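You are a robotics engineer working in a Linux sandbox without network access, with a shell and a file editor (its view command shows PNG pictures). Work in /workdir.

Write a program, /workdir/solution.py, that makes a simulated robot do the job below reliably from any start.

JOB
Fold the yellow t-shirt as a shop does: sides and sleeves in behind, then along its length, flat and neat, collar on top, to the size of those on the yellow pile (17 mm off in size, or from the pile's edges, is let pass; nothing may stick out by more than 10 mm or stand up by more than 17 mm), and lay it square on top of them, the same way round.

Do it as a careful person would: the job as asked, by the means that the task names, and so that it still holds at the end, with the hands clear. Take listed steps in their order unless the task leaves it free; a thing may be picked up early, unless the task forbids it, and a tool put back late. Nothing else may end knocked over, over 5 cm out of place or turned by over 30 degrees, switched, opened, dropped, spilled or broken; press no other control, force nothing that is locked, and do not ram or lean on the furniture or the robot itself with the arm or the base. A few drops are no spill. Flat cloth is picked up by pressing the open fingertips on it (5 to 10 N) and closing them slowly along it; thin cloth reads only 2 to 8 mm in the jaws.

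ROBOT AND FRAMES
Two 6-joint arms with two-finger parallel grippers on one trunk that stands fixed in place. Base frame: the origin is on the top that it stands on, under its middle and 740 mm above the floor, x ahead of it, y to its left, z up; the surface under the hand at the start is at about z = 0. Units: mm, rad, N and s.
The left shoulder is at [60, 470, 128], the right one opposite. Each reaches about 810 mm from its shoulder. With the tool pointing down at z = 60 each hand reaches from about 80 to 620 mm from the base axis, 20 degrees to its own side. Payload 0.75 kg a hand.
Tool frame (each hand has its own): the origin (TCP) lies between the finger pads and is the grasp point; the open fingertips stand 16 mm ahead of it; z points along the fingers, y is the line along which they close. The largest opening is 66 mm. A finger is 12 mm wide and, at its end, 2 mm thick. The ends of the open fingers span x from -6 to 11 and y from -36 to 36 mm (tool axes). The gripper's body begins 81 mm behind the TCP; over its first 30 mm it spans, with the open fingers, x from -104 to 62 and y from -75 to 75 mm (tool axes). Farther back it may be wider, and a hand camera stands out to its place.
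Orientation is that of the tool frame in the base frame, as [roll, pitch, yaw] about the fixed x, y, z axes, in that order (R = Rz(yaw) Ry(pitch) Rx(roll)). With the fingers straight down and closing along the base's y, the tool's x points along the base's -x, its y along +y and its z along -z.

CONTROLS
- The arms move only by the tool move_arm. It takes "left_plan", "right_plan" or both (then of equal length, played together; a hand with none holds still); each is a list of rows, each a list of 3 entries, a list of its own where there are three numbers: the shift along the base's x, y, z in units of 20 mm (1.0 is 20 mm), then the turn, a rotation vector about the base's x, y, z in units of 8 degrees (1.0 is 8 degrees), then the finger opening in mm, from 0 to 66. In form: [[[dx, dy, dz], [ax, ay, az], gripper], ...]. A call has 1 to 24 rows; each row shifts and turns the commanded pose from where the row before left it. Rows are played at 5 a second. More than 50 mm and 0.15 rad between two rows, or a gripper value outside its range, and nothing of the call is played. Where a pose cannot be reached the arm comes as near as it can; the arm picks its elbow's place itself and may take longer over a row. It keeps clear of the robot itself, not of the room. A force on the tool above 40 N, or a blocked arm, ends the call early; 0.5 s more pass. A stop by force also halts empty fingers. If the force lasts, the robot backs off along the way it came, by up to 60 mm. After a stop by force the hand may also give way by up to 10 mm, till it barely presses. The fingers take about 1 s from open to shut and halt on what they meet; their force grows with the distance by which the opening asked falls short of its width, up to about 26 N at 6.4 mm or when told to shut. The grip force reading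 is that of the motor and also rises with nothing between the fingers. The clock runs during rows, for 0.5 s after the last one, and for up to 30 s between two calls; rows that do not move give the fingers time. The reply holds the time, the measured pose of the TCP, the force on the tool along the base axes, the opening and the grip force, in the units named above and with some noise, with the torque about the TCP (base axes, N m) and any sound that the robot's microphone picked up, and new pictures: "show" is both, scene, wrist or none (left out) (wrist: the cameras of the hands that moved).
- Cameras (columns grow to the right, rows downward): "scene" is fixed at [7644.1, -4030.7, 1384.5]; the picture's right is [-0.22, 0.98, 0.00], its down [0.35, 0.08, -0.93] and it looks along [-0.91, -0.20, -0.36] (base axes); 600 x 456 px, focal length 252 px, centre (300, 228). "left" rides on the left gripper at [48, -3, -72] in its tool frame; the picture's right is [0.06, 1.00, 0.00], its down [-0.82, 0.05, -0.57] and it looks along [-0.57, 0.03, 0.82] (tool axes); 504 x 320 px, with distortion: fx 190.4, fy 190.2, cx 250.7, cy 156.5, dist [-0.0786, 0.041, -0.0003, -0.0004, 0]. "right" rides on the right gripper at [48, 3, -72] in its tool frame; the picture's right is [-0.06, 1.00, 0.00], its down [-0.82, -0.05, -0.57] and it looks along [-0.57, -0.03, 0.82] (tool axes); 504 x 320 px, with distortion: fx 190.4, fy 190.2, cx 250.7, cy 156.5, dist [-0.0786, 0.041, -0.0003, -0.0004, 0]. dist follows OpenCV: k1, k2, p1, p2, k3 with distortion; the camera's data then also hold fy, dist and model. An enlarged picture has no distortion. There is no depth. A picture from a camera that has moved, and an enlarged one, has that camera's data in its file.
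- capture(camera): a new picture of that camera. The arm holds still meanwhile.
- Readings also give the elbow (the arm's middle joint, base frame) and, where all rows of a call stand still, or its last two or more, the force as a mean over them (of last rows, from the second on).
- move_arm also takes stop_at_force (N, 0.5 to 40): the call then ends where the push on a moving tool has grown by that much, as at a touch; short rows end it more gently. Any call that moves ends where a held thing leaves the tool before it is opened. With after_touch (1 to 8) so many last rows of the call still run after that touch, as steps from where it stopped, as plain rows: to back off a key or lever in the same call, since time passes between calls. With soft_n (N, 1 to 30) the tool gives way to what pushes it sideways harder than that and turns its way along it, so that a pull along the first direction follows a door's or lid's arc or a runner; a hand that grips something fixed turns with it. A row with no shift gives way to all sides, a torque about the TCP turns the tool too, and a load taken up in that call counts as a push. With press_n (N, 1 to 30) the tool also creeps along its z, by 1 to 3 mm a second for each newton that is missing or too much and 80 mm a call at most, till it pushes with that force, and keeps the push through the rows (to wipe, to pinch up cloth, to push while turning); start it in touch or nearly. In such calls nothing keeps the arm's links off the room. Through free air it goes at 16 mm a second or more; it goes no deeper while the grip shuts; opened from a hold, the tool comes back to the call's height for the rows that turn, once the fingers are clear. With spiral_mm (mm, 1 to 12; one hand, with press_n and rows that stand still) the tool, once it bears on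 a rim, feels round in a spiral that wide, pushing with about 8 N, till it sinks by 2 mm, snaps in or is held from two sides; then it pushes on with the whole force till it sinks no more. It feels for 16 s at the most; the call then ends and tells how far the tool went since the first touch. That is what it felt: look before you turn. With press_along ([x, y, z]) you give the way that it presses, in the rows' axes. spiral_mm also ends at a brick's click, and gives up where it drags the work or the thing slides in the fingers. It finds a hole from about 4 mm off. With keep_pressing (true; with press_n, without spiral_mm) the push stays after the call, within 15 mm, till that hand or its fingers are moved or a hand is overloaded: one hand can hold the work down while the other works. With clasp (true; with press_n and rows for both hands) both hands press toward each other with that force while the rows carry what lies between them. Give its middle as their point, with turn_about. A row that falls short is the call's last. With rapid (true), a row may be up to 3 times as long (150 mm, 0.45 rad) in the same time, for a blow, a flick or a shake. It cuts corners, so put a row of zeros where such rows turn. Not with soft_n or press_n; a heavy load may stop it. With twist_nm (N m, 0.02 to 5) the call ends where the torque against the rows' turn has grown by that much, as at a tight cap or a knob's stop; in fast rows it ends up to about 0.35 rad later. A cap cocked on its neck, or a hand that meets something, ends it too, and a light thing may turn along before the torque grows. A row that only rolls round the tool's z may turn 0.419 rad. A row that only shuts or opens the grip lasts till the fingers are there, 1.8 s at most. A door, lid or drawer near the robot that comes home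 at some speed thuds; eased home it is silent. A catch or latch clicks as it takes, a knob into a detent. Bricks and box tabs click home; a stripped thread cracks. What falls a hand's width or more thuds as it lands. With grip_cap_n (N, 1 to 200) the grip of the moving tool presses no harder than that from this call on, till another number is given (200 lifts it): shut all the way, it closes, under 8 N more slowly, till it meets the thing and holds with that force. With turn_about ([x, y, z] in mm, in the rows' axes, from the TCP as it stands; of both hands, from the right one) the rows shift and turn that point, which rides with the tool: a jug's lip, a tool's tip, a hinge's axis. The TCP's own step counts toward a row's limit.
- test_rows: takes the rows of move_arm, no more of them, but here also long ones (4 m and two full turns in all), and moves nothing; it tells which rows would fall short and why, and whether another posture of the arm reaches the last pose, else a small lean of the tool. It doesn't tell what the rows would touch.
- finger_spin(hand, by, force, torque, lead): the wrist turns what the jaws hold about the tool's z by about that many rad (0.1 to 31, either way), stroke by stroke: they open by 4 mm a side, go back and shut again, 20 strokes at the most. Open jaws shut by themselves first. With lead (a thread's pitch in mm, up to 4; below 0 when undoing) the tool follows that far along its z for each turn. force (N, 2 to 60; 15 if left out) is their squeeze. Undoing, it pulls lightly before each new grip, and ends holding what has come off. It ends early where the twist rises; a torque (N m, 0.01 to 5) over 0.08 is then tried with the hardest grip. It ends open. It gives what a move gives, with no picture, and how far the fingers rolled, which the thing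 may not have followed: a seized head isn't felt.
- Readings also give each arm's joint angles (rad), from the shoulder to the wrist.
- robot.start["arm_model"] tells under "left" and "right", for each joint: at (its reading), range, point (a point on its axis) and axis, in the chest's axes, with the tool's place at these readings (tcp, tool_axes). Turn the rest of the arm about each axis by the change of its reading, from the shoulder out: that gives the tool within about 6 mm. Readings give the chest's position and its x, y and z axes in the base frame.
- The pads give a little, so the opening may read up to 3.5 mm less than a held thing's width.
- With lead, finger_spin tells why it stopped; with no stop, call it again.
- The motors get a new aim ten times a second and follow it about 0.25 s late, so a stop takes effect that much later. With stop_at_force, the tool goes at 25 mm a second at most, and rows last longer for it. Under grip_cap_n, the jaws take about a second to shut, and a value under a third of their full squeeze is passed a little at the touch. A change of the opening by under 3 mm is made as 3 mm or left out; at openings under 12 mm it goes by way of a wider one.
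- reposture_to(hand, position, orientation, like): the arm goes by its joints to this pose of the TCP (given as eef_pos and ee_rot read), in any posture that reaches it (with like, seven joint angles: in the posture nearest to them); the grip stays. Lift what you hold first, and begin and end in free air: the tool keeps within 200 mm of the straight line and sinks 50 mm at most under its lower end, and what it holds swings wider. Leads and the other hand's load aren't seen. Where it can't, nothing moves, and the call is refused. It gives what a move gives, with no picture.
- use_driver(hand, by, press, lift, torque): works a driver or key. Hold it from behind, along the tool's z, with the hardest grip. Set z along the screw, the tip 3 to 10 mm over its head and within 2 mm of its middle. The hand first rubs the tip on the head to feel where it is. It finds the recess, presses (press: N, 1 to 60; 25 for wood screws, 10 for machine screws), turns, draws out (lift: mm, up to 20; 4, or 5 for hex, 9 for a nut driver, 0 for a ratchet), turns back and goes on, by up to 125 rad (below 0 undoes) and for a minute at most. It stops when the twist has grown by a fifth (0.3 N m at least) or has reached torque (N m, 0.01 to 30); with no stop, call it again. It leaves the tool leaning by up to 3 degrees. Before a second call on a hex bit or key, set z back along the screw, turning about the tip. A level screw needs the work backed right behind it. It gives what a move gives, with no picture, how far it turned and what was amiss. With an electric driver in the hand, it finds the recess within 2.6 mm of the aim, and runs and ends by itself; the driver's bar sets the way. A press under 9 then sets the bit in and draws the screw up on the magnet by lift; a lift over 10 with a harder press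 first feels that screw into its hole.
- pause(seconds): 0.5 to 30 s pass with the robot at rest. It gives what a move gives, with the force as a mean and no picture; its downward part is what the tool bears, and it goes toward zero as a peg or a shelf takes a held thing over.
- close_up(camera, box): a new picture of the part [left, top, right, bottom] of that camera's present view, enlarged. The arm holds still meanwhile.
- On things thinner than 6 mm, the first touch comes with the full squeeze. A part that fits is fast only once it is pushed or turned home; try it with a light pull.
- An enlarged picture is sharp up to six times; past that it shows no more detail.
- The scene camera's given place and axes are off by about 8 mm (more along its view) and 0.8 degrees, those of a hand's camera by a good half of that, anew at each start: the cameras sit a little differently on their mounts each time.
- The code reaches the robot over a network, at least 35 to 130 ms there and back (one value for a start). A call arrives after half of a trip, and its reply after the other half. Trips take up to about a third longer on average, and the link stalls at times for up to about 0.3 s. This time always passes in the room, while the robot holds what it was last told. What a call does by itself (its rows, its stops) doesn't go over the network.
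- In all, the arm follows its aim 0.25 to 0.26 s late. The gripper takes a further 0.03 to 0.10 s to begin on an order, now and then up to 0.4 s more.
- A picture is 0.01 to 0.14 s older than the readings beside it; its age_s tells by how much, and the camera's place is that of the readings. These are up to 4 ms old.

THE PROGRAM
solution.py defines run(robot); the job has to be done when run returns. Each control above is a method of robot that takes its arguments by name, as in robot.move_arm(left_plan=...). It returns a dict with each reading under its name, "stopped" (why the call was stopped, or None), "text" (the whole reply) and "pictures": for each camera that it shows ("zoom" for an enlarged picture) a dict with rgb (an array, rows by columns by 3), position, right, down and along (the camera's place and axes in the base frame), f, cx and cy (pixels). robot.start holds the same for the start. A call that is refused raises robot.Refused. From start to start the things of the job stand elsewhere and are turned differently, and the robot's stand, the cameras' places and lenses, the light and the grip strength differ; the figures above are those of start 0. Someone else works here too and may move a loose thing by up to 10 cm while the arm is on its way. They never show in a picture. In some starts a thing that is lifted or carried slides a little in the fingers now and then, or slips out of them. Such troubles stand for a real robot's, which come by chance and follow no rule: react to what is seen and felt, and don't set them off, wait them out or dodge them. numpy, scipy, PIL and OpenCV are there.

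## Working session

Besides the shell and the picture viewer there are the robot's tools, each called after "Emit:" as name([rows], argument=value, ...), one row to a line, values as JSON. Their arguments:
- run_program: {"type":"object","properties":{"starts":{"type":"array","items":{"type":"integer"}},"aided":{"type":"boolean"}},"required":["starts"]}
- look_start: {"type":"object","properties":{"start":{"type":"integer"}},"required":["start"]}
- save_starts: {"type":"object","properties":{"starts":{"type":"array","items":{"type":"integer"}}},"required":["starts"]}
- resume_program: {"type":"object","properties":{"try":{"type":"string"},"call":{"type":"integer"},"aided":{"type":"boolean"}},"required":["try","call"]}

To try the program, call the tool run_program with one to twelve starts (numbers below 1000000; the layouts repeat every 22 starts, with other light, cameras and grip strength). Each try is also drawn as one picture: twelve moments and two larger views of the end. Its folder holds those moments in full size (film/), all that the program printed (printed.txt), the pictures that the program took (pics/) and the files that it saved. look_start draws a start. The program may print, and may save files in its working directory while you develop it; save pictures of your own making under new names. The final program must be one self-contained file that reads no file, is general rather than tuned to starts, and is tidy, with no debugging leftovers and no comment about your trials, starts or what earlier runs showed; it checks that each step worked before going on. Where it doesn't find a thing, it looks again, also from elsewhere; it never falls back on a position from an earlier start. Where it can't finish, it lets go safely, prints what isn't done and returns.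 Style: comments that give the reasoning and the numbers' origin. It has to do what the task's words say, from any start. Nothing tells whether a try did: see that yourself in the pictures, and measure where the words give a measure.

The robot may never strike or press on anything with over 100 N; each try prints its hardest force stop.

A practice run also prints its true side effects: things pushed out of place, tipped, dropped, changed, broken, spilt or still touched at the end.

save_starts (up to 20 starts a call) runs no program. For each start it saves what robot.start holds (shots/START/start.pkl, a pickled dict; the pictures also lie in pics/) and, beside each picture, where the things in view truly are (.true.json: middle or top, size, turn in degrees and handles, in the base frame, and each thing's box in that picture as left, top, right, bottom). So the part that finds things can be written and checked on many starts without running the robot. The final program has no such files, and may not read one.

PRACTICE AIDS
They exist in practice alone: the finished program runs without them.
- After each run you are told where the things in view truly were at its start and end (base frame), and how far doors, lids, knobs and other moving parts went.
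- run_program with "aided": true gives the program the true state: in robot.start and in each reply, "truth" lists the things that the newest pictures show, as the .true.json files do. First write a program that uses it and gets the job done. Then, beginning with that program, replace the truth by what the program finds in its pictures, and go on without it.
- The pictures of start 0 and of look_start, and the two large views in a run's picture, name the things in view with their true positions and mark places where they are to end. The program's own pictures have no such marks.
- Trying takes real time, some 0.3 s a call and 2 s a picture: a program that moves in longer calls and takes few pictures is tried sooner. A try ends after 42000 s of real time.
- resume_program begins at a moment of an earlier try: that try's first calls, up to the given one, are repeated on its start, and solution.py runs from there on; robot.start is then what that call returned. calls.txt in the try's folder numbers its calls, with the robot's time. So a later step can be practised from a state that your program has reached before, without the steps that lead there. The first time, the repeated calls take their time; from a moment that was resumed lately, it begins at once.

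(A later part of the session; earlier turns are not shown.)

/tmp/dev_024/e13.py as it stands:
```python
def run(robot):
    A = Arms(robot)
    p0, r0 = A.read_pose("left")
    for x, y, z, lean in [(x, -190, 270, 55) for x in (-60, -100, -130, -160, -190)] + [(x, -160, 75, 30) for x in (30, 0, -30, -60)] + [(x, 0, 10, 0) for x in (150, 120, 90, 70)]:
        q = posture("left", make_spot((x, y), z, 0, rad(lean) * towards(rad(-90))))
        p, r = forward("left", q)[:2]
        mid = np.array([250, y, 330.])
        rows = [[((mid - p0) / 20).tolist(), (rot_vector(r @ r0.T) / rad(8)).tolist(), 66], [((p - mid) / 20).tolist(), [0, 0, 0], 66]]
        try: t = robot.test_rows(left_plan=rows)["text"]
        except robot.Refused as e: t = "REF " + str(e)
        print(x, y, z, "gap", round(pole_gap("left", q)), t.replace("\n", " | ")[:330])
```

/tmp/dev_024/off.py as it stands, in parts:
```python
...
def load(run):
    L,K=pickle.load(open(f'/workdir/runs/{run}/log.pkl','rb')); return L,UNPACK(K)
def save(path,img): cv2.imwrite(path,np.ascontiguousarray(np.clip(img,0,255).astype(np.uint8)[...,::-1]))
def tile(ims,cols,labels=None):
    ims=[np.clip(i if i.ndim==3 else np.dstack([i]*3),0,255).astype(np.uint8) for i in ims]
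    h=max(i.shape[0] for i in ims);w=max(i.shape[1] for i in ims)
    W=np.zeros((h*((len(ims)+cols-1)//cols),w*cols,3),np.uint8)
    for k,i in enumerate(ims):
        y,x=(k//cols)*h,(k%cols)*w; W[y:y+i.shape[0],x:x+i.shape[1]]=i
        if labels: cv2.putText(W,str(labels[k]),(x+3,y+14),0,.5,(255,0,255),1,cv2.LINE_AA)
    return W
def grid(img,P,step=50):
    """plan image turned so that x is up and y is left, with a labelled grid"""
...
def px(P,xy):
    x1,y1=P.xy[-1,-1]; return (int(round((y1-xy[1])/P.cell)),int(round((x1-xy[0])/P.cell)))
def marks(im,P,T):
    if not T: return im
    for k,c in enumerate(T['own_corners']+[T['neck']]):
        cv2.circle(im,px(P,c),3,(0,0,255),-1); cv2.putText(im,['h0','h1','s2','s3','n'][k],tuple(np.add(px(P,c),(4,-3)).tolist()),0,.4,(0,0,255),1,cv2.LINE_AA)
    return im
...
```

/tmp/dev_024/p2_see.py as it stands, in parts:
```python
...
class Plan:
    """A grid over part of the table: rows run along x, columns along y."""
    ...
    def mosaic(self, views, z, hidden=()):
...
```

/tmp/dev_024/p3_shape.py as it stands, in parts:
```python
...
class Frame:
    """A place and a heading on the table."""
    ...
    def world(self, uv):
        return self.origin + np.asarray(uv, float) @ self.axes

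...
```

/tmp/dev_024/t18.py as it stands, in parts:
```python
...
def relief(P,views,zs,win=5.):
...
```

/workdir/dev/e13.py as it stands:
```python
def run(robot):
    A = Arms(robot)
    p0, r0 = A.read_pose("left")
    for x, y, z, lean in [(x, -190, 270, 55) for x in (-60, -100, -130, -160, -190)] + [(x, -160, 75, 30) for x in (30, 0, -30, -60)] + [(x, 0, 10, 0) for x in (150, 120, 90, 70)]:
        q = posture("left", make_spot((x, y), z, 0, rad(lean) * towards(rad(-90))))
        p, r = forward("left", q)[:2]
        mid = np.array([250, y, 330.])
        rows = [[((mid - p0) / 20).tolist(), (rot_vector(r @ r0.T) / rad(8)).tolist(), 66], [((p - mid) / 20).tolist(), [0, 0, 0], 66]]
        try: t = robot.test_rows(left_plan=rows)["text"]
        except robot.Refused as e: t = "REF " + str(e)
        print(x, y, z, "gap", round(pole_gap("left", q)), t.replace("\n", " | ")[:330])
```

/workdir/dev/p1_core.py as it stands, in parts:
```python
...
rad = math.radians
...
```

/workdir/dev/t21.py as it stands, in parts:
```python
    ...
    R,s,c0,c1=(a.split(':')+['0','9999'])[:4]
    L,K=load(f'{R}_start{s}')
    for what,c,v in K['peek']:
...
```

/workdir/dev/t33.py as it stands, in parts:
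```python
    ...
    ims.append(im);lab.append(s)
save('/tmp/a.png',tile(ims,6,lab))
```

```bash
cd /workdir/dev && cat > t40.py <<'E'
# t40.py RUN s[:a:b],s... [cols] [cell]: the 'seen' list as plan pictures
from off import *
R=sys.argv[1]; ims=[];lab=[]; cols=int(sys.argv[3]) if len(sys.argv)>3 else 8; cell=float(sys.argv[4]) if len(sys.argv)>4 else 2.5
def enh(m,k=1.0,s=16):
    g=m[...,:2].mean(2); return m*(1+k*(g-cv2.GaussianBlur(g,(0,0),s))/np.maximum(g,30))[...,None]
for a in sys.argv[2].split(','):
    s,*r=a.split(':'); L,K=load(f'{R}_start{s}'); S=list(enumerate(K['seen']))
    if len(r)==2: S=S[int(r[0] or 0):int(r[1] or 999)]
    elif len(r)==1: S=[S[int(i)] for i in r[0].split('+')]
    for i,e in S:
        o=e['outline']; c=(o.max(0)+o.min(0))/2
        P=Plan(c,np.array([285,255]) if cell>1.2 else np.array([255,190]) if cell>.9 else np.array([160,150]),cell)
        im=marks(grid(enh(P.mosaic(e['views'],e['z'])[0],1,20/cell)*.95,P,200),P,e['T'])
        for p in o[::2]: cv2.circle(im,px(P,p),0,(0,120,0))
        ims.append(im); lab.append(f"{s}.{i} {e['stage'].replace('hang heap=','')} c{e['call']}")
    if '-r' in sys.argv:
        while len(ims)%cols: ims.append(np.zeros((2,2,3))); lab.append('')
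save('/tmp/a.png',tile(ims,cols,lab))
E
for s in 0 21 1 5 7 9 12 3 4 16; do echo "$s $(grep -E '^variant' ../runs/025_start$s/log.txt) $(grep -E '^seen' ../runs/025_start$s/log.txt | awk '{printf "%s", substr($3,1,2)" "}')"; done; ls ../runs/025_start18 ../runs/025_start10; python3 t40.py 025 1:1:,21:1: 7 2.5 -r
```

```text
0 variant 0 st ha ha ha ha ha ha ha ha si si si si si sm sm sm le 
21 variant 0 st ha ha ha si si si si si sm sm sm sm le 
1 variant 0 st ha ha ha ha ha si si si si si sm sm le 
5 variant 1 st ha ha si si si si si sm le 
7 variant 1 st ha ha ha ha ha ha si si si si si si si sm sm sm sm le 
9 variant 2 st ha ha ha ha ha ha ha ha ha si si si si sm sm sm sm le 
12 variant 2 st ha ha ha ha ha ha si si si si si sm sm le 
3 variant 3 st ha ha si si si si si si si sm sm sm sm le 
4 variant 3 st ha ha ha ha ha ha ha ha ha ha ha fe ha ha ha 
16 variant 3 st ha ha ha ha ha si si si si si si sm sm sm sm le 
../runs/025_start10:
pics
printed.txt
solution.py

../runs/025_start18:
pics
printed.txt
solution.py
```

View /tmp/a.png

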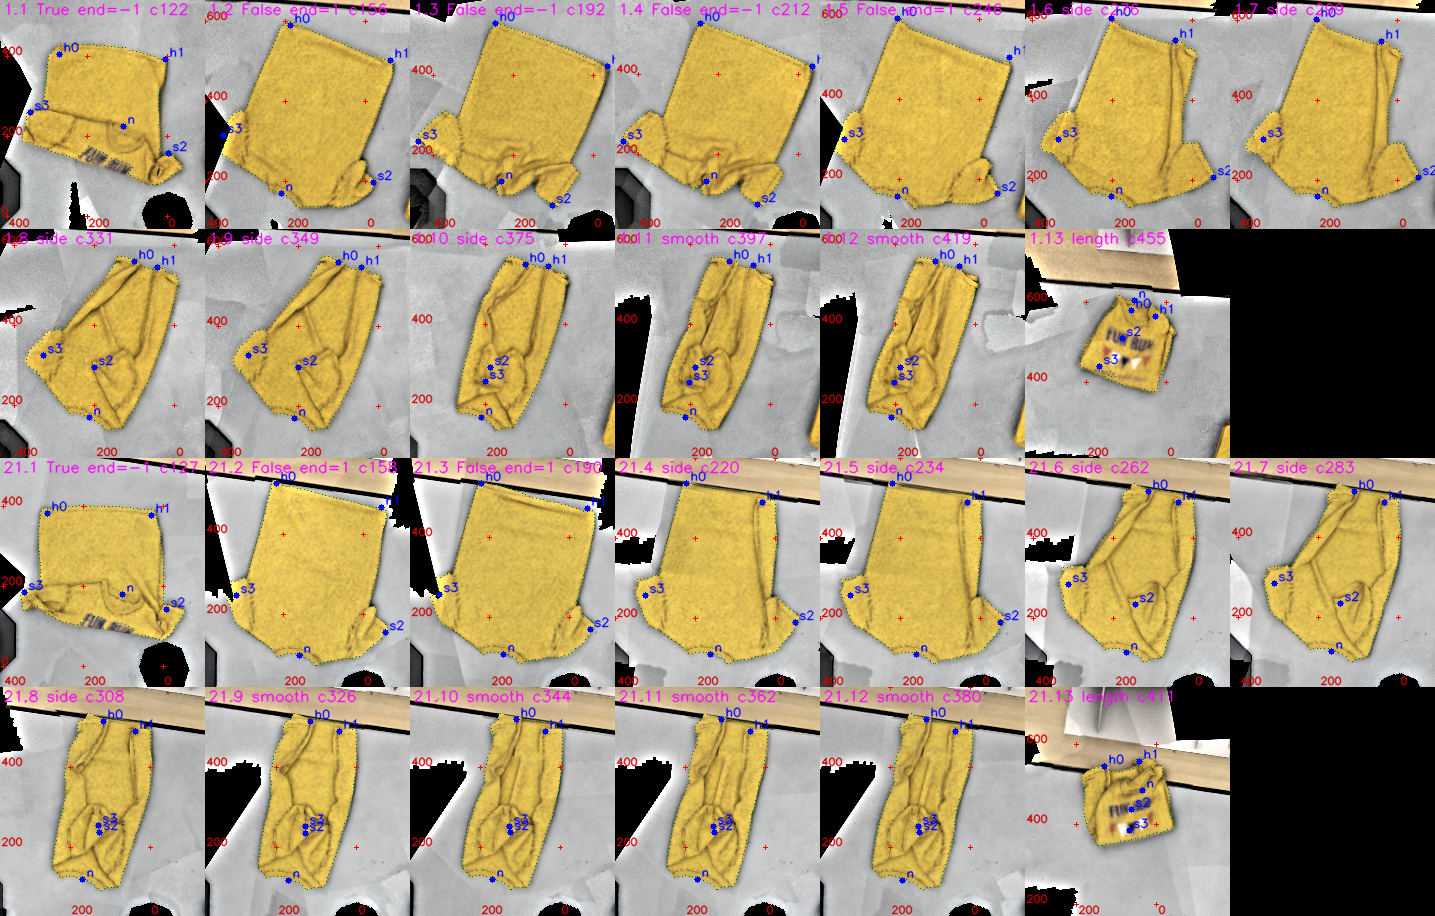

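```bash
cd /workdir/dev && cat ../runs/025_start18/printed.txt ../runs/025_start10/printed.txt | head; ls ../runs/025_start18/pics | tail -2;  ls ../runs/025_start10/pics | tail -2; for s in 0 21 1 5 7 9 12 3 4 16; do echo "-- $s"; grep -E '^flaw' ../runs/025_start$s/log.txt | awk '{printf "%.1f %.1f ",$2,$3; $1=$2=$3=""; gsub(/\.[0-9]*/,""); gsub(/ +/," "); printf "%s |", $0}'; echo; done; python3 t40.py 025 0:1:9,9:1:9,4:1:9,12:1:7,7:1:7 8 2.8 -r
```

```text
361_zoom.json
361_zoom.png
447_zoom.json
447_zoom.png
-- 0
7.2 2.4  [145 250] [0 0] 26 |7.4 2.2  [105 239 ] [0 0] 0 |2.0 1.4  [250 143] [172 138] 0 |1.5 0.4  [207 167] [160 154] 0 |6.4 1.8  [236 191] [0 0] 0 |0.6 1.1  [245 163] [172 149] 0 |5.6 2.6  [208 107] [147 0 ] 0 |0.9 0.7  [241 169] [166 147] 0 |
-- 21
6.3 2.5  [220 131] [32 0 ] 90 |1.4 0.8  [207 202] [165 133] 0 |1.1 0.8  [210 205] [162 145] 0 |
-- 1
7.3 2.3  [218 102] [0 0] 0 |1.4 2.1  [137 253] [128 133] 0 |2.1 2.3  [128 263] [ 84 192] 0 |0.7 0.7  [191 236] [153 160] 0 |
-- 5
6.4 2.3  [159 273] [0 0] 57 |0.8 0.8  [194 191] [160 143] 0 |
-- 7
6.7 2.2  [128 180] [0 0] 68 |6.7 2.0  [ 90 313] [0 0] 106 |2.3 0.9  [202 175] [153 119] 0 |2.0 2.0  [186 210] [110 119] 0 |1.0 1.0  [184 202] [154 154] 0 |
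-- 9
7.2 2.1  [111 263] [0 0] 125 |1.8 0.9  [202 157] [178 129] 0 |1.9 0.9  [200 163] [175 134] 0 |3.0 2.1  [198 174] [147 107] 0 |0.9 0.7  [175 239] [124 187] 0 |1.6 0.5  [180 228] [134 176] 0 |1.3 0.6  [183 237] [136 174] 0 |1.5 0.7  [186 236] [143 166 ] 0 |
-- 12
6.2 2.1  [269 122] [0 0] 24 |1.4 0.6  [242 150] [165 146] 0 |1.9 0.6  [217 152] [166 142] 0 |3.1 2.4  [247 138] [0 0] 0 |0.7 0.9  [221 164] [194 129 ] 0 |0.6 1.1  [206 174] [186 134] 0 |
-- 3
6.7 2.5  [104 188] [0 0] 58 |0.2 1.0  [230 212] [177 137] 0 |
-- 4
7.3 2.2  [149 235] [0 0] 792 |13.0 1.8  [111 217] [0 0] 0 |7.6 0.8  [201 243] [ 0 54] 440 |2.6 1.7  [161 239] [153 144] 3106 |5.7 1.7  [222 136] [0 0] 2722 |3.6 2.1  [126 267] [ 0 161] 2380 |5.1 2.1  [162 196] [ 15 184] 2972 |16.4 2.3  [94 82] [0 0] 771 |1.9 0.8  [133 237] [125 190] 3301 |0.8 0.5  [173 198] [152 163] 3500 |0.8 0.7  [185 221] [151 163] 3493 |
-- 16
6.7 2.5  [234 97] [0 0] 128 |1.3 0.6  [219 156] [164 141] 0 |1.6 0.6  [201 159] [162 148] 0 |2.0 2.3  [ 95 292] [ 68 167 ] 0 |0.8 0.8  [195 202] [148 165 ] 0 |
```

View /tmp/a.png

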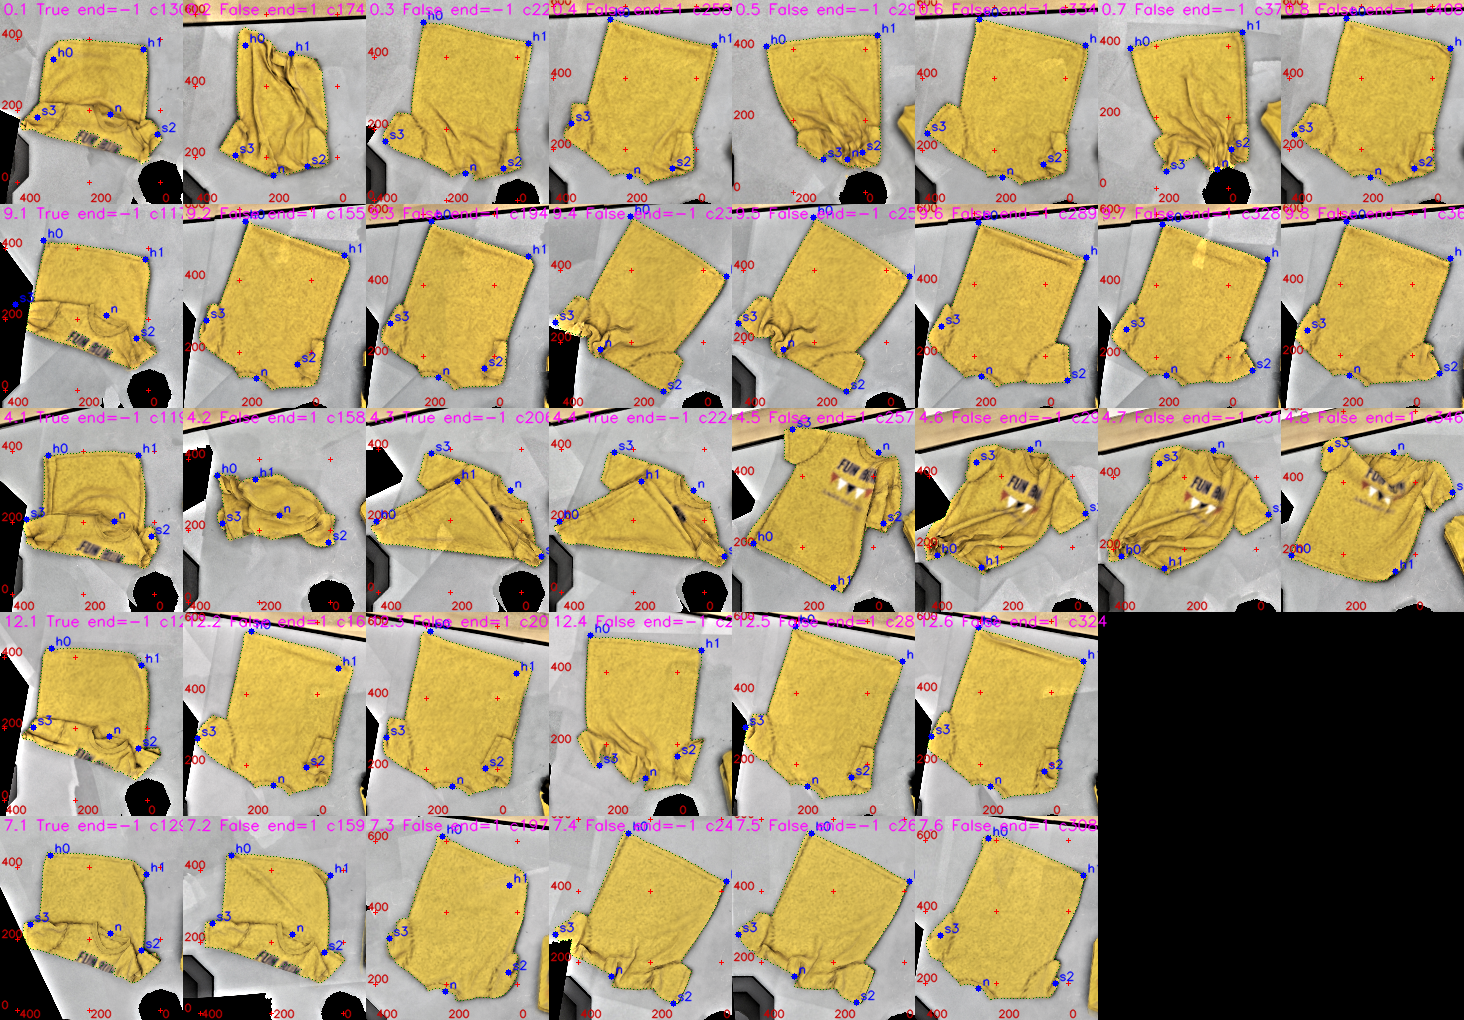

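```bash
cd /workdir/dev && python3 t40.py 025 5:2:,7:6+7+9+11+12+13+17+18,3:2+3+5+7+8+9+13+14,16:5+6+7+9+10+11+15+16,9:9+10+11+12+13+17+18 8 2.8 -r
```

```text
(no output)
```

View /tmp/a.png

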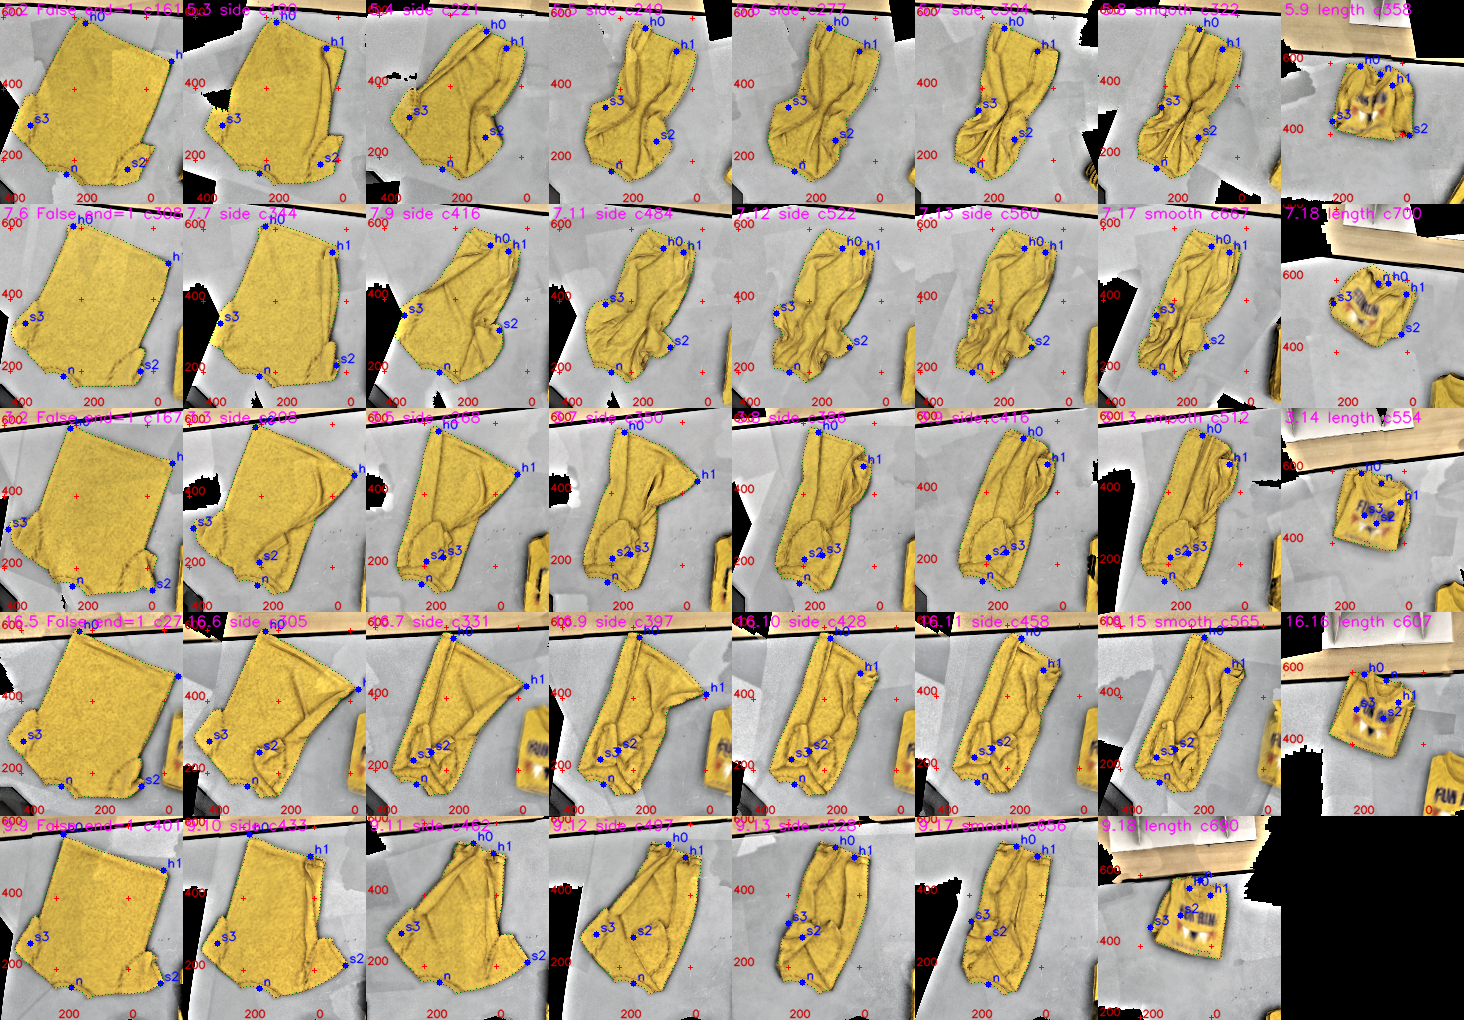

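```bash
cd /workdir/dev && for s in 0 21 1 5 7 9 12 3 16; do echo "-- $s"; sed -n '/^packet/,$p' ../runs/025_start$s/log.txt | grep -E '^(packet|pinched|hang|TIGHT)|STOPPED|SHORT' | sed -E 's/^(#[0-9]+).*(STOPPED|SHORT)/\1 \2/; s/^hang.*\) /hang /' | cut -c1-150; sed -n '/^pinched/h; /^packet/,$p' ../runs/025_start$s/log.txt | sed -n '/^pinched/,$p' | grep -oE 'w=[0-9.]+' | head -12 | tr '\n' ' '; echo; done
cat > t41.py <<'E'
# final views in the pile's true frame
from t18 import *
R=sys.argv[1]; ims=[];lab=[]
for a in sys.argv[2].split(','):
    s,*key=a.split(':'); key=(key or ['final'])[0]; L,K=load(f'{R}_start{s}' if '_' not in s else s)
    if key not in K: continue
    T=K[key+'_T']; t=K['pile_T']; F=Frame(t['centre'][:2],rad(t['yaw']+90))
    P2=Plan(t['centre'],np.array([170,160]),1.)
    m=P2.mosaic(K[key][:4],80)[0]
    g=m[...,:2].mean(2); m=m*(1+1.0*(g-cv2.GaussianBlur(g,(0,0),16))/np.maximum(g,30))[...,None]
    im=marks(grid(m*.95,P2,100),P2,T); out=[im]
    if '-h' in sys.argv:
        P=Plan(t['centre'],np.array([170,160]),1.25); H,q,n=relief(P,K[key],np.r_[0,np.arange(63,126,3.)])
        c=cv2.applyColorMap(np.clip((H-62)*255/50,0,255).astype(np.uint8),cv2.COLORMAP_TURBO)[...,::-1]*np.clip(q/.4,0,1)[...,None]
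        out.append(cv2.resize(grid(c,P,1000),im.shape[1::-1]))
    for x in out: cv2.polylines(x,[np.array([px(P2,F.world((a*114.5,b*94.5))) for a,b in ((1,1),(1,-1),(-1,-1),(-1,1))])],True,(0,160,0),1)
    ims+=out; lab+=[f'{s} {key} top {T["top_z"]-62}','' ][:len(out)]
save('/tmp/a.png',tile(ims,int(sys.argv[3]) if len(sys.argv)>3 else 4,lab))
E
python3 t41.py 025 0,21,1,5,7,9,12,3,16 5
```

```text
-- 0
packet [106.54 149.17] -0.13118715821920984 255.6767124204035 463.3871031446749 207.71039072427138 [176. 204. 201. 198. 193. 189. 186. 182. 174.]
pinched {'left': ([499.8, 174.7, 3.3], 6.3), 'right': ([489.6, 28.6, 5.8], 5.8)}
#680 STOPPED stopped in row 4 (right hand): the held thing left the tool; the comma
hang [3.2, 0.0]
w=3.2 w=0.0 w=3.2 w=0.0 w=3.2 w=0.0 w=3.2 w=0.0 w=36.4 w=36.4 w=36.4 w=36.4 
-- 21
packet [ 94.49 163.99] -0.2336559968359066 253.29213058761775 489.12225784875824 235.8301272611405 [ 68. 126. 173. 220. 231. 226. 226. 228. 216. 182. 
pinched {'left': ([520.1, 167.9, -0.1], 4.9), 'right': ([475.1, -13.7, 1.7], 4.0)}
TIGHT arms 88 pole 7 intrusion 0 joints 0.05
hang [2.3, 2.5]
TIGHT arms 12 pole 14 intrusion 0 joints 0.15
TIGHT arms 38 pole -5 intrusion 0 joints 0.19
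#433 SHORT row 6 (row 6: the arm would meet the robot's body; short by 7.0 mm and 0.0 rad)
TIGHT arms 81 pole -4 intrusion 0 joints 0.15
w=2.3 w=2.7 w=2.3 w=2.5 w=2.3 w=2.3 w=2.3 w=2.5 w=36.0 w=35.5 w=36.0 w=35.5 
-- 1
packet [154.51 233.58] -0.4052572654207387 268.0709021481422 480.1282059216656 212.05730377352342 [199. 205. 203. 202. 195. 190. 185. 176. 170. 147.]
pinched {'left': ([552.1, 137.3, 2.8], 4.6), 'right': ([500.9, 5.1, 5.8], 3.8)}
hang [4.3, 3.2]
TIGHT arms 78 pole -6 intrusion 0 joints 0.26
w=4.3 w=3.2 w=4.3 w=3.2 w=4.3 w=3.2 w=4.3 w=3.2 w=35.6 w=36.0 w=35.6 w=36.0 
-- 5
packet [145.99 221.41] -0.40415929637197756 263.0102116850274 480.6694629055379 217.6592512205105 [120. 187. 211. 233. 228. 222. 217. 210. 206. 183.]
pinched {'left': ([555.9, 148.2, 3.9], 3.2), 'right': ([488.8, -5.9, 4.1], 3.5)}
hang [3.1, 3.4]
w=3.1 w=3.4 w=3.1 w=3.4 w=3.1 w=3.4 w=3.1 w=3.4 w=35.8 w=36.1 w=35.8 w=36.1 
-- 7
packet [155.32 218.13] -0.31045898841451713 288.6353611548212 500.2137430618758 211.57838190705456 [ 66. 142. 205. 219. 220. 205. 202. 198. 191. 166.]
pinched {'left': ([587.1, 159.9, 4.8], 4.3), 'right': ([541.1, 5.8, 8.7], 3.1)}
hang [4.3, 3.1]
w=4.3 w=3.1 w=4.3 w=3.1 w=4.3 w=3.1 w=36.1 w=35.8 w=36.1 w=35.8 w=36.1 w=65.8 
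-- 9
packet [125.85 132.3 ] -0.2166526685115089 262.7886957648732 470.9415314901152 208.15283572524203 [192. 202. 203. 199. 192. 188. 183. 174. 159.]
pinched {'left': ([527.9, 119.5, 1.5], 5.0), 'right': ([495.3, -20.2, 2.3], 5.2)}
hang [2.6, 3.4]
TIGHT arms 55 pole -3 intrusion 0 joints 0.45
w=2.6 w=3.4 w=2.6 w=3.4 w=2.6 w=3.4 w=2.6 w=3.4 w=36.2 w=35.6 w=36.2 w=35.6 
-- 12
packet [137.25 225.11] -0.44476300729574103 265.0382134608399 527.8443344176338 262.8061209567939 [ 57.  90. 129. 204. 227. 221. 213. 216. 216. 211. 1
pinched {'left': ([605.0, 142.3, 6.1], 2.1), 'right': ([524.7, -23.9, 7.2], 0.0)}
#551 SHORT row 13 (row 13: the arm would meet the robot's body; short by 4.0 mm and 0.035 rad)
hang [1.8, 0.0]
w=1.8 w=0.0 w=1.8 w=0.0 w=1.8 w=0.0 w=1.8 w=0.0 w=35.6 w=35.9 w=35.6 w=35.9 
-- 3
packet [146.18 222.87] -0.37701746393452873 263.95573927675946 471.81952883360793 207.86378955684847 [156. 185. 189. 199. 206. 210. 207. 204. 195.]
pinched {'left': ([547.7, 161.9, 3.7], 0.0), 'right': ([490.4, 2.6, 8.0], 5.2)}
hang [0.0, 2.6]
w=0.0 w=2.6 w=0.0 w=2.6 w=0.0 w=2.6 w=36.4 w=35.6 w=36.4 w=35.6 w=36.4 w=65.5 
-- 16
packet [142.6  274.63] -0.3739473750788821 266.3649500666149 476.5948313257281 210.2298812591132 [192. 194. 192. 193. 194. 197. 198. 197. 202. 181.]
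TIGHT arms 74 pole 164 intrusion 53 joints 0.12
pinched {'left': ([547.7, 208.8, 6.2], 5.5), 'right': ([492.3, 54.9, 12.3], 6.7)}
hang [2.1, 3.0]
w=2.1 w=3.0 w=2.1 w=3.0 w=2.1 w=3.0 w=36.1 w=35.9 w=36.1 w=35.9 w=36.1 w=66.0 
```

View /tmp/a.png

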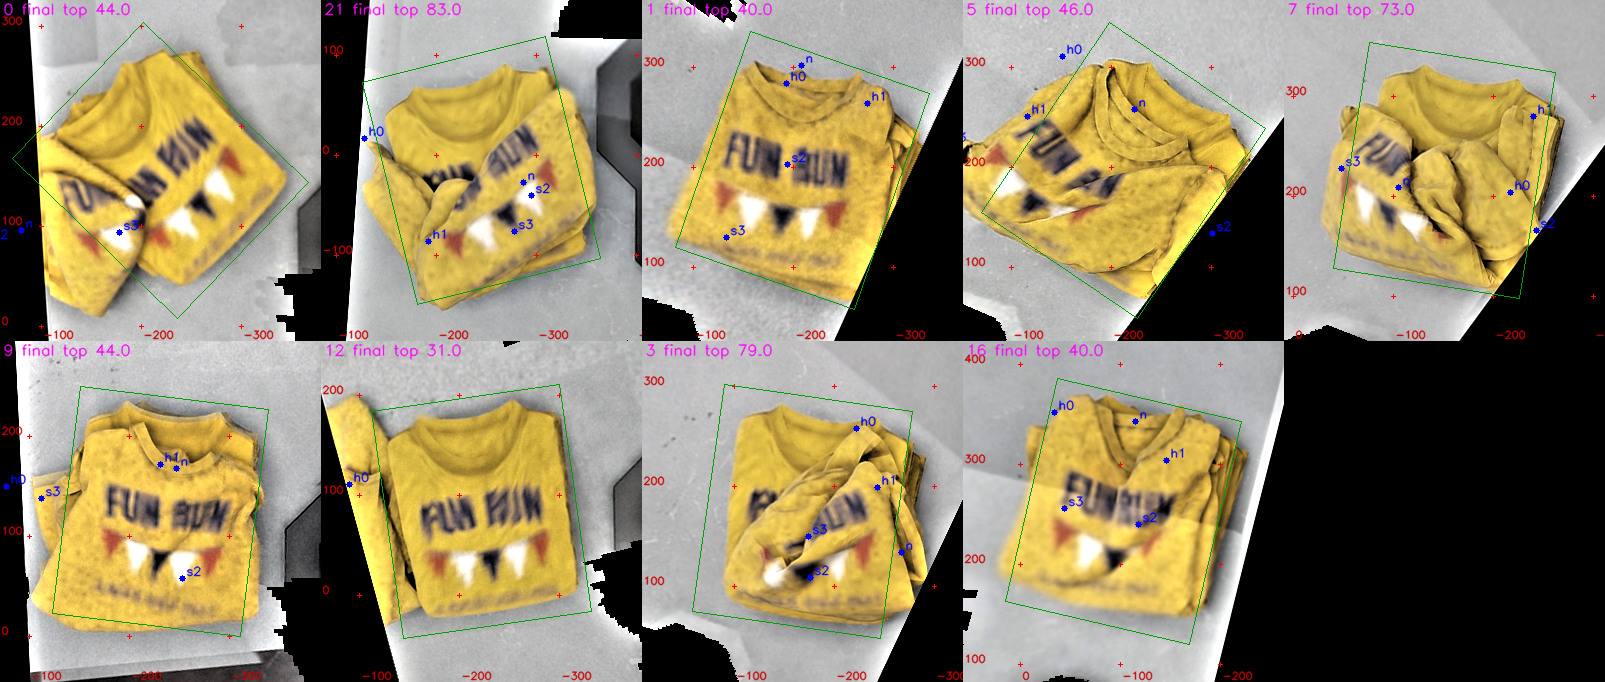

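```bash
cd /workdir/dev && ls old ../runs | tr '\n' ' ' | sed -E 's/_start/:/g'; echo; for f in old/e*.py e11.py e12.py e13.py; do echo "== $f: $(grep -E '^def ' $f | sed -E 's/def ([a-z_0-9A-Z]+).*/\1/' | tr '\n' ' ')"; done; cat e12.py | head -80
```

```text
../runs: 006:13 007:0 007:13 007:17 007:21 009:0 009:13 009:16 009:17 009:57 009:79 010:101 010:123 010:13 010:145 010:167 010:189 010:211 010:233 010:255 010:35 010:57 010:79 011:101 011:123 011:13 011:145 011:167 011:189 011:211 011:233 011:255 011:35 011:57 011:79 012:0 012:1 012:10 012:2 012:3 012:4 012:5 012:6 012:7 012:8 012:9 013:11 013:12 013:13 013:14 013:15 013:16 013:17 013:18 013:19 013:20 013:21 014:101 014:123 014:13 014:145 014:167 014:189 014:211 014:233 014:255 014:35 014:57 014:79 015:13 016:101 016:123 016:13 016:145 016:167 016:189 016:211 016:233 016:255 016:35 016:57 016:79 017:101 017:123 017:13 017:145 017:167 017:189 017:211 017:233 017:255 017:35 017:57 017:79 018:101 018:123 018:13 018:145 018:167 018:189 018:211 018:233 018:255 018:35 018:57 018:79 019:13 020:13 021:13 022:13 023:21 024:0 024:1 024:10 024:12 024:16 024:18 024:21 024:3 024:4 024:5 024:7 024:9 025:0 025:1 025:10 025:12 025:16 025:18 025:21 025:3 025:4 025:5 025:7 025:9  old: e1.py e10.py e2.py e3.py e4.py e5.py e6.py e7.py e8.py e9.py lib0.py lib1.py old_p1_core.txt p1_core.py p2_016.txt p2_see.py p4_016.txt p5_016.txt t1.py t10.py t11.py t12.py t2.py t3.py t4.py t5.py t7.py t8.py t9.py 
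== old/e1.py: run 
== old/e10.py: run 
== old/e2.py: view run 
== old/e3.py: run 
== old/e4.py: reach_tool tips pinch snap run 
== old/e5.py: run 
== old/e6.py: run 
== old/e7.py: run 
== old/e8.py: run 
== old/e9.py: run 
== e11.py: run 
== e12.py: setup final carry run 
== e13.py: run 
def setup(robot, start):
    A = Arms(robot); RESTORE(A, start); L = Lookouts(A)
    pile = Frame((229, -265), rad(-28))
    box = [np.array([[*pile.world((a * 125, b * 105)), z] for a in (-1, 1) for b in (-1, 1) for z in (0, 66)])]
    A.skyline = lambda p: np.where((np.abs(pile.local(p)) < (125, 105)).all(1), 70, np.where(p[:, 0] > 700, 280, 6))
    return A, L, pile, box
def final(A, L, pile, name):
    stereo(A, L, name, pile.origin, 80)
    try:
        S = cloth_patches(Plan(pile.origin, np.array([200, 200]), 1.5), _KEEP[name], 75)[0]; uv = pile.local(S.points); NOTE("on pile", np.percentile(uv, [.2, 99.8], axis=0).T.ravel())
    except IndexError: pass
    t = TRUTH(A); NOTE(name, "top", t["top_z"], "local", pile.local(np.array(t["corners"])).round().tolist(), "own", pile.local(np.array(t["own_corners"])).round().tolist(), "neck", pile.local(np.array(t["neck"])), "centre", pile.local(np.array(t["centre"])))
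def carry(A, L, pile, S, F, back_from_tip, bite, dip, inlean, pitch):
    uv = F.local(S.points); lo, hi = np.percentile(uv, [.1, 99.9], axis=0); NOTE("packet", lo, hi, hi - lo)
    G = side_grips(A, S, F, hi[0] - back_from_tip, bite, dip)
    NOTE("carry", {h: (F.local(g.spot), g.spot[3:], g.cost) for h, g in G.items()})
    take(A, G, 12, 50)
    held = {h: F.local(g.spot) for h, g in G.items()}
    mid = np.array([(lo[0] + hi[0]) / 2, 0])
    goal = {h: pile.world(p - mid) for h, p in held.items()}
    hang = abs(np.mean([p[0] for p in held.values()]) - lo[0]) + 8
    draw = pile.axes[0]; turn = wrap(pile.angle - F.angle); back = -F.axes[0]
    m = Move(A, HANDS)
    def go(points, z, share, step=42, up=1., inw=1.):
        leans = {h: rot_z(share * turn)[:2, :2] @ (g.spot[4:] + inw * inlean * g.inward + up * pitch * F.axes[0]) for h, g in G.items()}
        spots, c = both_aloft(A, points, z, {h: g.spot[3] + share * turn for h, g in G.items()}, leans); m.to(spots, step)
        NOTE("   way", round(z), round(c, 1), {h: (s, forward(h, posture(h, s))[1][:, 2], posture(h, s)) for h, s in spots.items()})
    for a, z in ((5, 45), (.3 * hang, .78 * hang), (.85 * hang, 62 + hang + 25)):
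        go({h: g.spot[:2] + back * a for h, g in G.items()}, z, 0, up=min(z / 150, 1), inw=min(z / 150, 1))
    go({h: p - draw * (hang + 0) for h, p in goal.items()}, 62 + hang + 25, 1, 36)
    if not m.play(learn=.7): return
    KEEP("hang", [A.view("right"), A.view("left")]); t = TRUTH(A); NOTE("hang", t["own_corners"], t["neck"], t["centre"], [A.width(h) for h in HANDS])
    m = Move(A, HANDS)
    for a, z in ((hang - 8, hang - 10), (.6 * hang, .66 * hang), (20, 50)):
        go({h: p - draw * a for h, p in goal.items()}, 62 + z, 1, 30)
    m.play(learn=1)
    KEEP("low", [A.view("right"), A.view("left")])
    m = Move(A, HANDS)
    go({h: p + draw * 4 for h, p in goal.items()}, 62 + 36, 1, 30); go(goal, 62 + 11, 1, 14, up=.3)
    m.play()
    KEEP("down", [A.view("right"), A.view("left")])
    signs = sides_of(pile)
    let_go(A, HANDS, min(bite + 12, 66), {h: pile.axes[1] * signs[h] * bite * .6 for h in HANDS})
    stand_back(A, *HANDS)
    final(A, L, pile, "pile")
def run(robot):
    try:
        A, L, pile, box = setup(robot, 13)
        F = Frame((158.19, 135.52), rad(-13.6)); FAKE(A, F, 0, 430, 94)
        S = look(A, L, "strip", area(F, (-10, 120), (-110, 110)), 7, box, rounds=1)
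        ok = fold_up(A, S, F, 228, 0, dict(bite=23, arc=.6, stroke=20, trail=rad(12)))
        if not ok: return
        FAKE(A, F, 230, 450, 93)
        S = look(A, L, "half", area(F, (215, 465), (-110, 110)), 14, box)
        stereo(A, L, "packet", S.centre, 20, "left")
        F = strip_line(S, F, np.arange(45., 200, 10) + 205); NOTE("F", F.origin, F.angle)
        carry(A, L, pile, S, F, 52, 24, rad(15), rad(15), rad(15))
    finally:
        DUMP()
```

```bash
cd /workdir/dev && cat old/e8.py old/e9.py old/e10.py e11.py | cut -c1-190 | head -120; ls /workdir
```

```text
def run(robot):
    g=66.
    for rapid in (False,True):
      for d,a in ((0,0),(.3,0),(.6,0),(1.1,0),(2.1,0),(4,0),(0,.3),(0,.6),(0,1.2),(0,2.5)):
        t0=robot.pause(seconds=0.5)["time_s"]
        g=66.-g
        r=robot.move_arm(left_plan=[[[0,0,d/20*(1 if g else -1)],[0,0,a/8*(1 if g else -1)],g]],**({"rapid":True} if rapid else {}))
        print(rapid,d,a,g,round(r["time_s"]-t0,2),r["left_width"])
    # one hand moves, the other only shuts
    t0=robot.pause(seconds=0.5)["time_s"]
    r=robot.move_arm(left_plan=[[[0,0,0],[0,0,0],0]],right_plan=[[[0,0,.3],[0,0,0],66]]); print('other',round(r["time_s"]-t0,2),r["left_width"])
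    t0=robot.pause(seconds=0.5)["time_s"]
    r=robot.move_arm(left_plan=[[[0,0,.3],[0,0,0],66]]+[[[0,0,0],[0,0,0],66]]*2); print('then still',round(r["time_s"]-t0,2),r["left_width"])
    t0=robot.pause(seconds=0.5)["time_s"]
    r=robot.move_arm(left_plan=[[[0,0,.3],[0,0,0],66]]*10); print('10 rows',round(r["time_s"]-t0,2),r["left_width"])
SIDE = [dict(along=0, inset=14, opening=28, bend=8, to=0, stroke=18), dict(along=0, inset=22, opening=32, bend=8, to=rad(15), stroke=22),
        dict(along=1, inset=10, opening=22, bend=8, to=rad(30), stroke=0, **{"from": rad(20)}), dict(along=1, inset=10, opening=22, bend=8, to=0, stroke=0, **{"from": 0})]
HALF = [dict(inset=18, opening=30, bend=12, arc=.5), dict(inset=28, opening=32, bend=12, arc=.75)]
CARRY = [dict(v=0, inset=28, opening=44), dict(v=0, inset=45, opening=60), dict(v=-62, inset=32, opening=48)]
def run(robot):
    A = Arms(robot); v = VARIANT(robot)
    try:
        NOTE(v, survey(A)); L = Lookouts(A)
        t = max((x for x in robot.start["truth"] if x["name"].startswith("folded")), key=lambda x: x["centre"][2], default=dict(centre=[229, -265, 52], yaw=-118))
        pile = Frame(t["centre"][:2], rad(t["yaw"] - 90))
        box = [np.array([[*pile.world((a * 125, b * 105)), z] for a in (-1, 1) for b in (-1, 1) for z in (0, 66)])]
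        A.skyline = lambda p: np.where((np.abs(pile.local(p)) < (135, 115)).all(1), 90, np.where(p[:, 0] > 685, 280, 12))
        spots = {"left": make_spot((108, 108), 4, rad(-70), rad(12) * towards(rad(-75))), "right": make_spot((290, 58), 4, rad(70), rad(12) * towards(rad(66)))}
        hover(A, spots, 30, 56); pinch(A, spots, force=9)
        NOTE("lay1", hang_and_lay(A, np.array([165, 150.]), rad(80), -towards(rad(-10)), 318, 340, drag=30))
        let_go(A, HANDS, 40)
        S = look(A, L, "one", (320, 130), (190, 200), 5, box)
        way = towards(rad(-13))
        for k in range(2):
            g = corner_grips(S, way, 17)
            spots = {h: landing(A, h, g[h], 2, heading(way))[0] for h in HANDS}
            hover(A, spots, 28); pinch(A, spots)
            NOTE("lay2", g, hang_and_lay(A, np.array([548, 55.]), rad(77), way, np.linalg.norm(g["left"] - g["right"]) + 5, 400, shake=False, drag=20))
            let_go(A, HANDS, 40, dict.fromkeys(HANDS, way * 15) if v % 2 else None)
            S = look(A, L, f"two{k}", (360, 100), (220, 200), 5, box)
            yoke, miss = S.fit_yoke(); NOTE("yoke", yoke.origin, math.degrees(yoke.angle), miss)
            if miss < 2.2: break
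        else: return
        for k in range(5):
            F = middle_line(S, yoke, 92)
            if not turn_in(A, S, F, 92, SIDE[v % 4], 9 + 2 * k): break
            S = look(A, L, f"side{k}", (360, 100), (220, 170), 6, box)
            y, miss = S.fit_yoke(82); NOTE("yoke", y.origin, math.degrees(y.angle), miss)
            if miss < 2.2 and np.linalg.norm(y.origin - yoke.origin) < 40: yoke = y
        F = middle_line(S, yoke, 92); spare = reaches(S, F) - 92
        NOTE("final spare", F.origin, round(math.degrees(F.angle), 1), "\n", spare[0, ::3].round(), "\n", spare[1, ::3].round())
        for k in range(2):
            ok = fold_up(A, S, F, 222, HALF[v // 6])
            S = look(A, L, "half", F.world((130, 0)) if ok else (360, 100), (150, 130) if ok else (220, 170), 11 if ok else 6, box)
            if ok: break
        uv = F.local(S.points); NOTE("packet", np.percentile(uv, [.2, 99.8], axis=0))
        c = CARRY[v % 3]; h = "right"
        mid = np.percentile(uv[:, 1], [2, 98]).mean()
        end = far_end(S, F, mid + c["v"]); near = np.percentile(uv[:, 0], .2)
        hold = np.array([end - c["inset"], mid + c["v"]])
        out = unit(hold - ((near + end) / 2, mid))
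        spot, drift, cost = edge_grip(A, h, F.world(hold), heading(-out @ F.axes), c["opening"], 6)
        NOTE("carry", hold, spot, cost)
        A.travel({"left": inverse("left", (260, 360, 300), tool(rad(-80), rad(62) * towards(rad(-80))))})
        hang = (hold[0] - near) if not c["v"] else np.linalg.norm(hold - (near + 20, mid - 92 * np.sign(c["v"])))
        # after the flip the packet's v is reversed in the pile's frame
        goal = pile.world((111 - c["inset"] * .65, -c["v"])); draw = (out * (1, -1)) @ pile.axes
        turn = wrap(heading(draw) - heading(-out @ F.axes)); yaw = spot[3] + turn; lean = rot_z(turn)[:2, :2] @ spot[4:]
        back = -out @ F.axes; P0 = F.world(hold); top = 62 + hang + 45; start = goal - draw * (hang + 25)
        up = [aloft(A, h, P0 + back * a, z, spot[3], spot[4:]) for a, z in ((8, 45), (hang * .35, hang * .75), (hang * .7, top))]
        down = [aloft(A, h, p, z, yaw, lean) for p, z in ((start, top), (start + draw * 20, 62 + hang - 10), (goal - draw * 40, 62 + 55), (goal, 62 + 20))]
        hover(A, {h: spot}, c["opening"], 45); pinch(A, {h: spot}, {h: drift})
        m = Move(A, [h])
        for s in up + down[:1]: m.to({h: s}, 42)
        m.play()
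        KEEP("hang", [A.view("right"), A.view("left"), A.view("left", (126, 0, 378, 160))]); NOTE("hang", TRUTH(A))
        m = Move(A, [h])
        for s in down[1:]: m.to({h: s}, 36)
        m.play()
        let_go(A, [h], 40, {h: draw * 15})
        try: S = look(A, L, "pile", pile.origin, (150, 150), 72, ())
        except IndexError: pass
        uv = pile.local(S.points); NOTE("on pile", np.percentile(uv, [.2, 99.8], axis=0))
        views = []
        for p, yw in (((330, -60, 200), -110), ((420, -120, 190), -150)):
            A.travel({"right": np.r_[.4, DRAWN_IN], "left": posture("left", make_spot(p, p[2], rad(-70), rad(40) * towards(rad(-90))))})
            views.append(A.view("left"))
            break
        A.travel({"left": np.r_[-.4, DRAWN_IN], "right": posture("right", make_spot((330, -430), 170, rad(100), rad(35) * towards(rad(115))))})
        views.append(A.view("right")); KEEP("oblique", views)
    finally:
        DUMP()
SIDE = [dict(bite=12, bend=4, to=rad(12), stroke=22, hem=(365, 450, .4)), dict(bite=19, bend=4, to=rad(12), stroke=30, hem=(365, 450, .4)),
        dict(bite=15, bend=4, to=rad(12), stroke=26, hem=(340, 360, 0))]
def run(robot):
    A = Arms(robot); v = VARIANT(robot)
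    try:
        NOTE(v, survey(A)); L = Lookouts(A)
        pile = Frame((229, -265), rad(-28))
        box = [np.array([[*pile.world((a * 125, b * 105)), z] for a in (-1, 1) for b in (-1, 1) for z in (0, 66)])]
        A.skyline = lambda p: np.where((np.abs(pile.local(p)) < (135, 115)).all(1), 90, np.where(p[:, 0] > 700, 280, 12))
        spots = {"left": make_spot((108, 108), 4, rad(-70), rad(12) * towards(rad(-75))), "right": make_spot((290, 58), 4, rad(70), rad(12) * towards(rad(66)))}
        stand_off(A, spots); pinch(A, spots, 30, height=56, force=6)
        NOTE("lay1", hang_and_lay(A, np.array([165, 150.]), rad(80), -towards(rad(-10)), 318, 340, drag=30))
        let_go(A, HANDS, 40)
        S = look(A, L, "one", area(Frame((320, 130), 0), (-190, 190), (-200, 200)), 5, box)
        way = towards(rad(-13)); F = Frame((148, 135), rad(-12))
        for k in range(2):
            g = corner_grips(S, way, 17)
            spots = {h: landing(A, h, g[h], 2, heading(way))[0] for h in HANDS}
            stand_off(A, spots); pinch(A, spots, 28, force=7)
            NOTE("lay2", g, hang_and_lay(A, np.array([542, 55.]), rad(77), way, np.linalg.norm(g["left"] - g["right"]) + 5, 400, shake=False, drag=20))
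            let_go(A, HANDS, 40, dict.fromkeys(HANDS, way * 15))
            S = look(A, L, f"two{k}", np.vstack([area(F, (-10, 440), (-160, 160)), area(F, (40, 180), (-225, 225))[::3]]), 5, box)
            yoke, miss = S.fit_yoke(); NOTE("yoke", yoke.origin, math.degrees(yoke.angle), miss)
            if miss < 2.2: break
        else: return
        F = middle_line(S, yoke); st = SIDE[v % 3]; half = 87
        needs = [(-1, st["hem"]), (1, st["hem"]), (-1, (25, 190, -.2)), (1, (25, 190, -.2))]
        def report(name):
dev
pics
runs
shots
solution.py
start0
```

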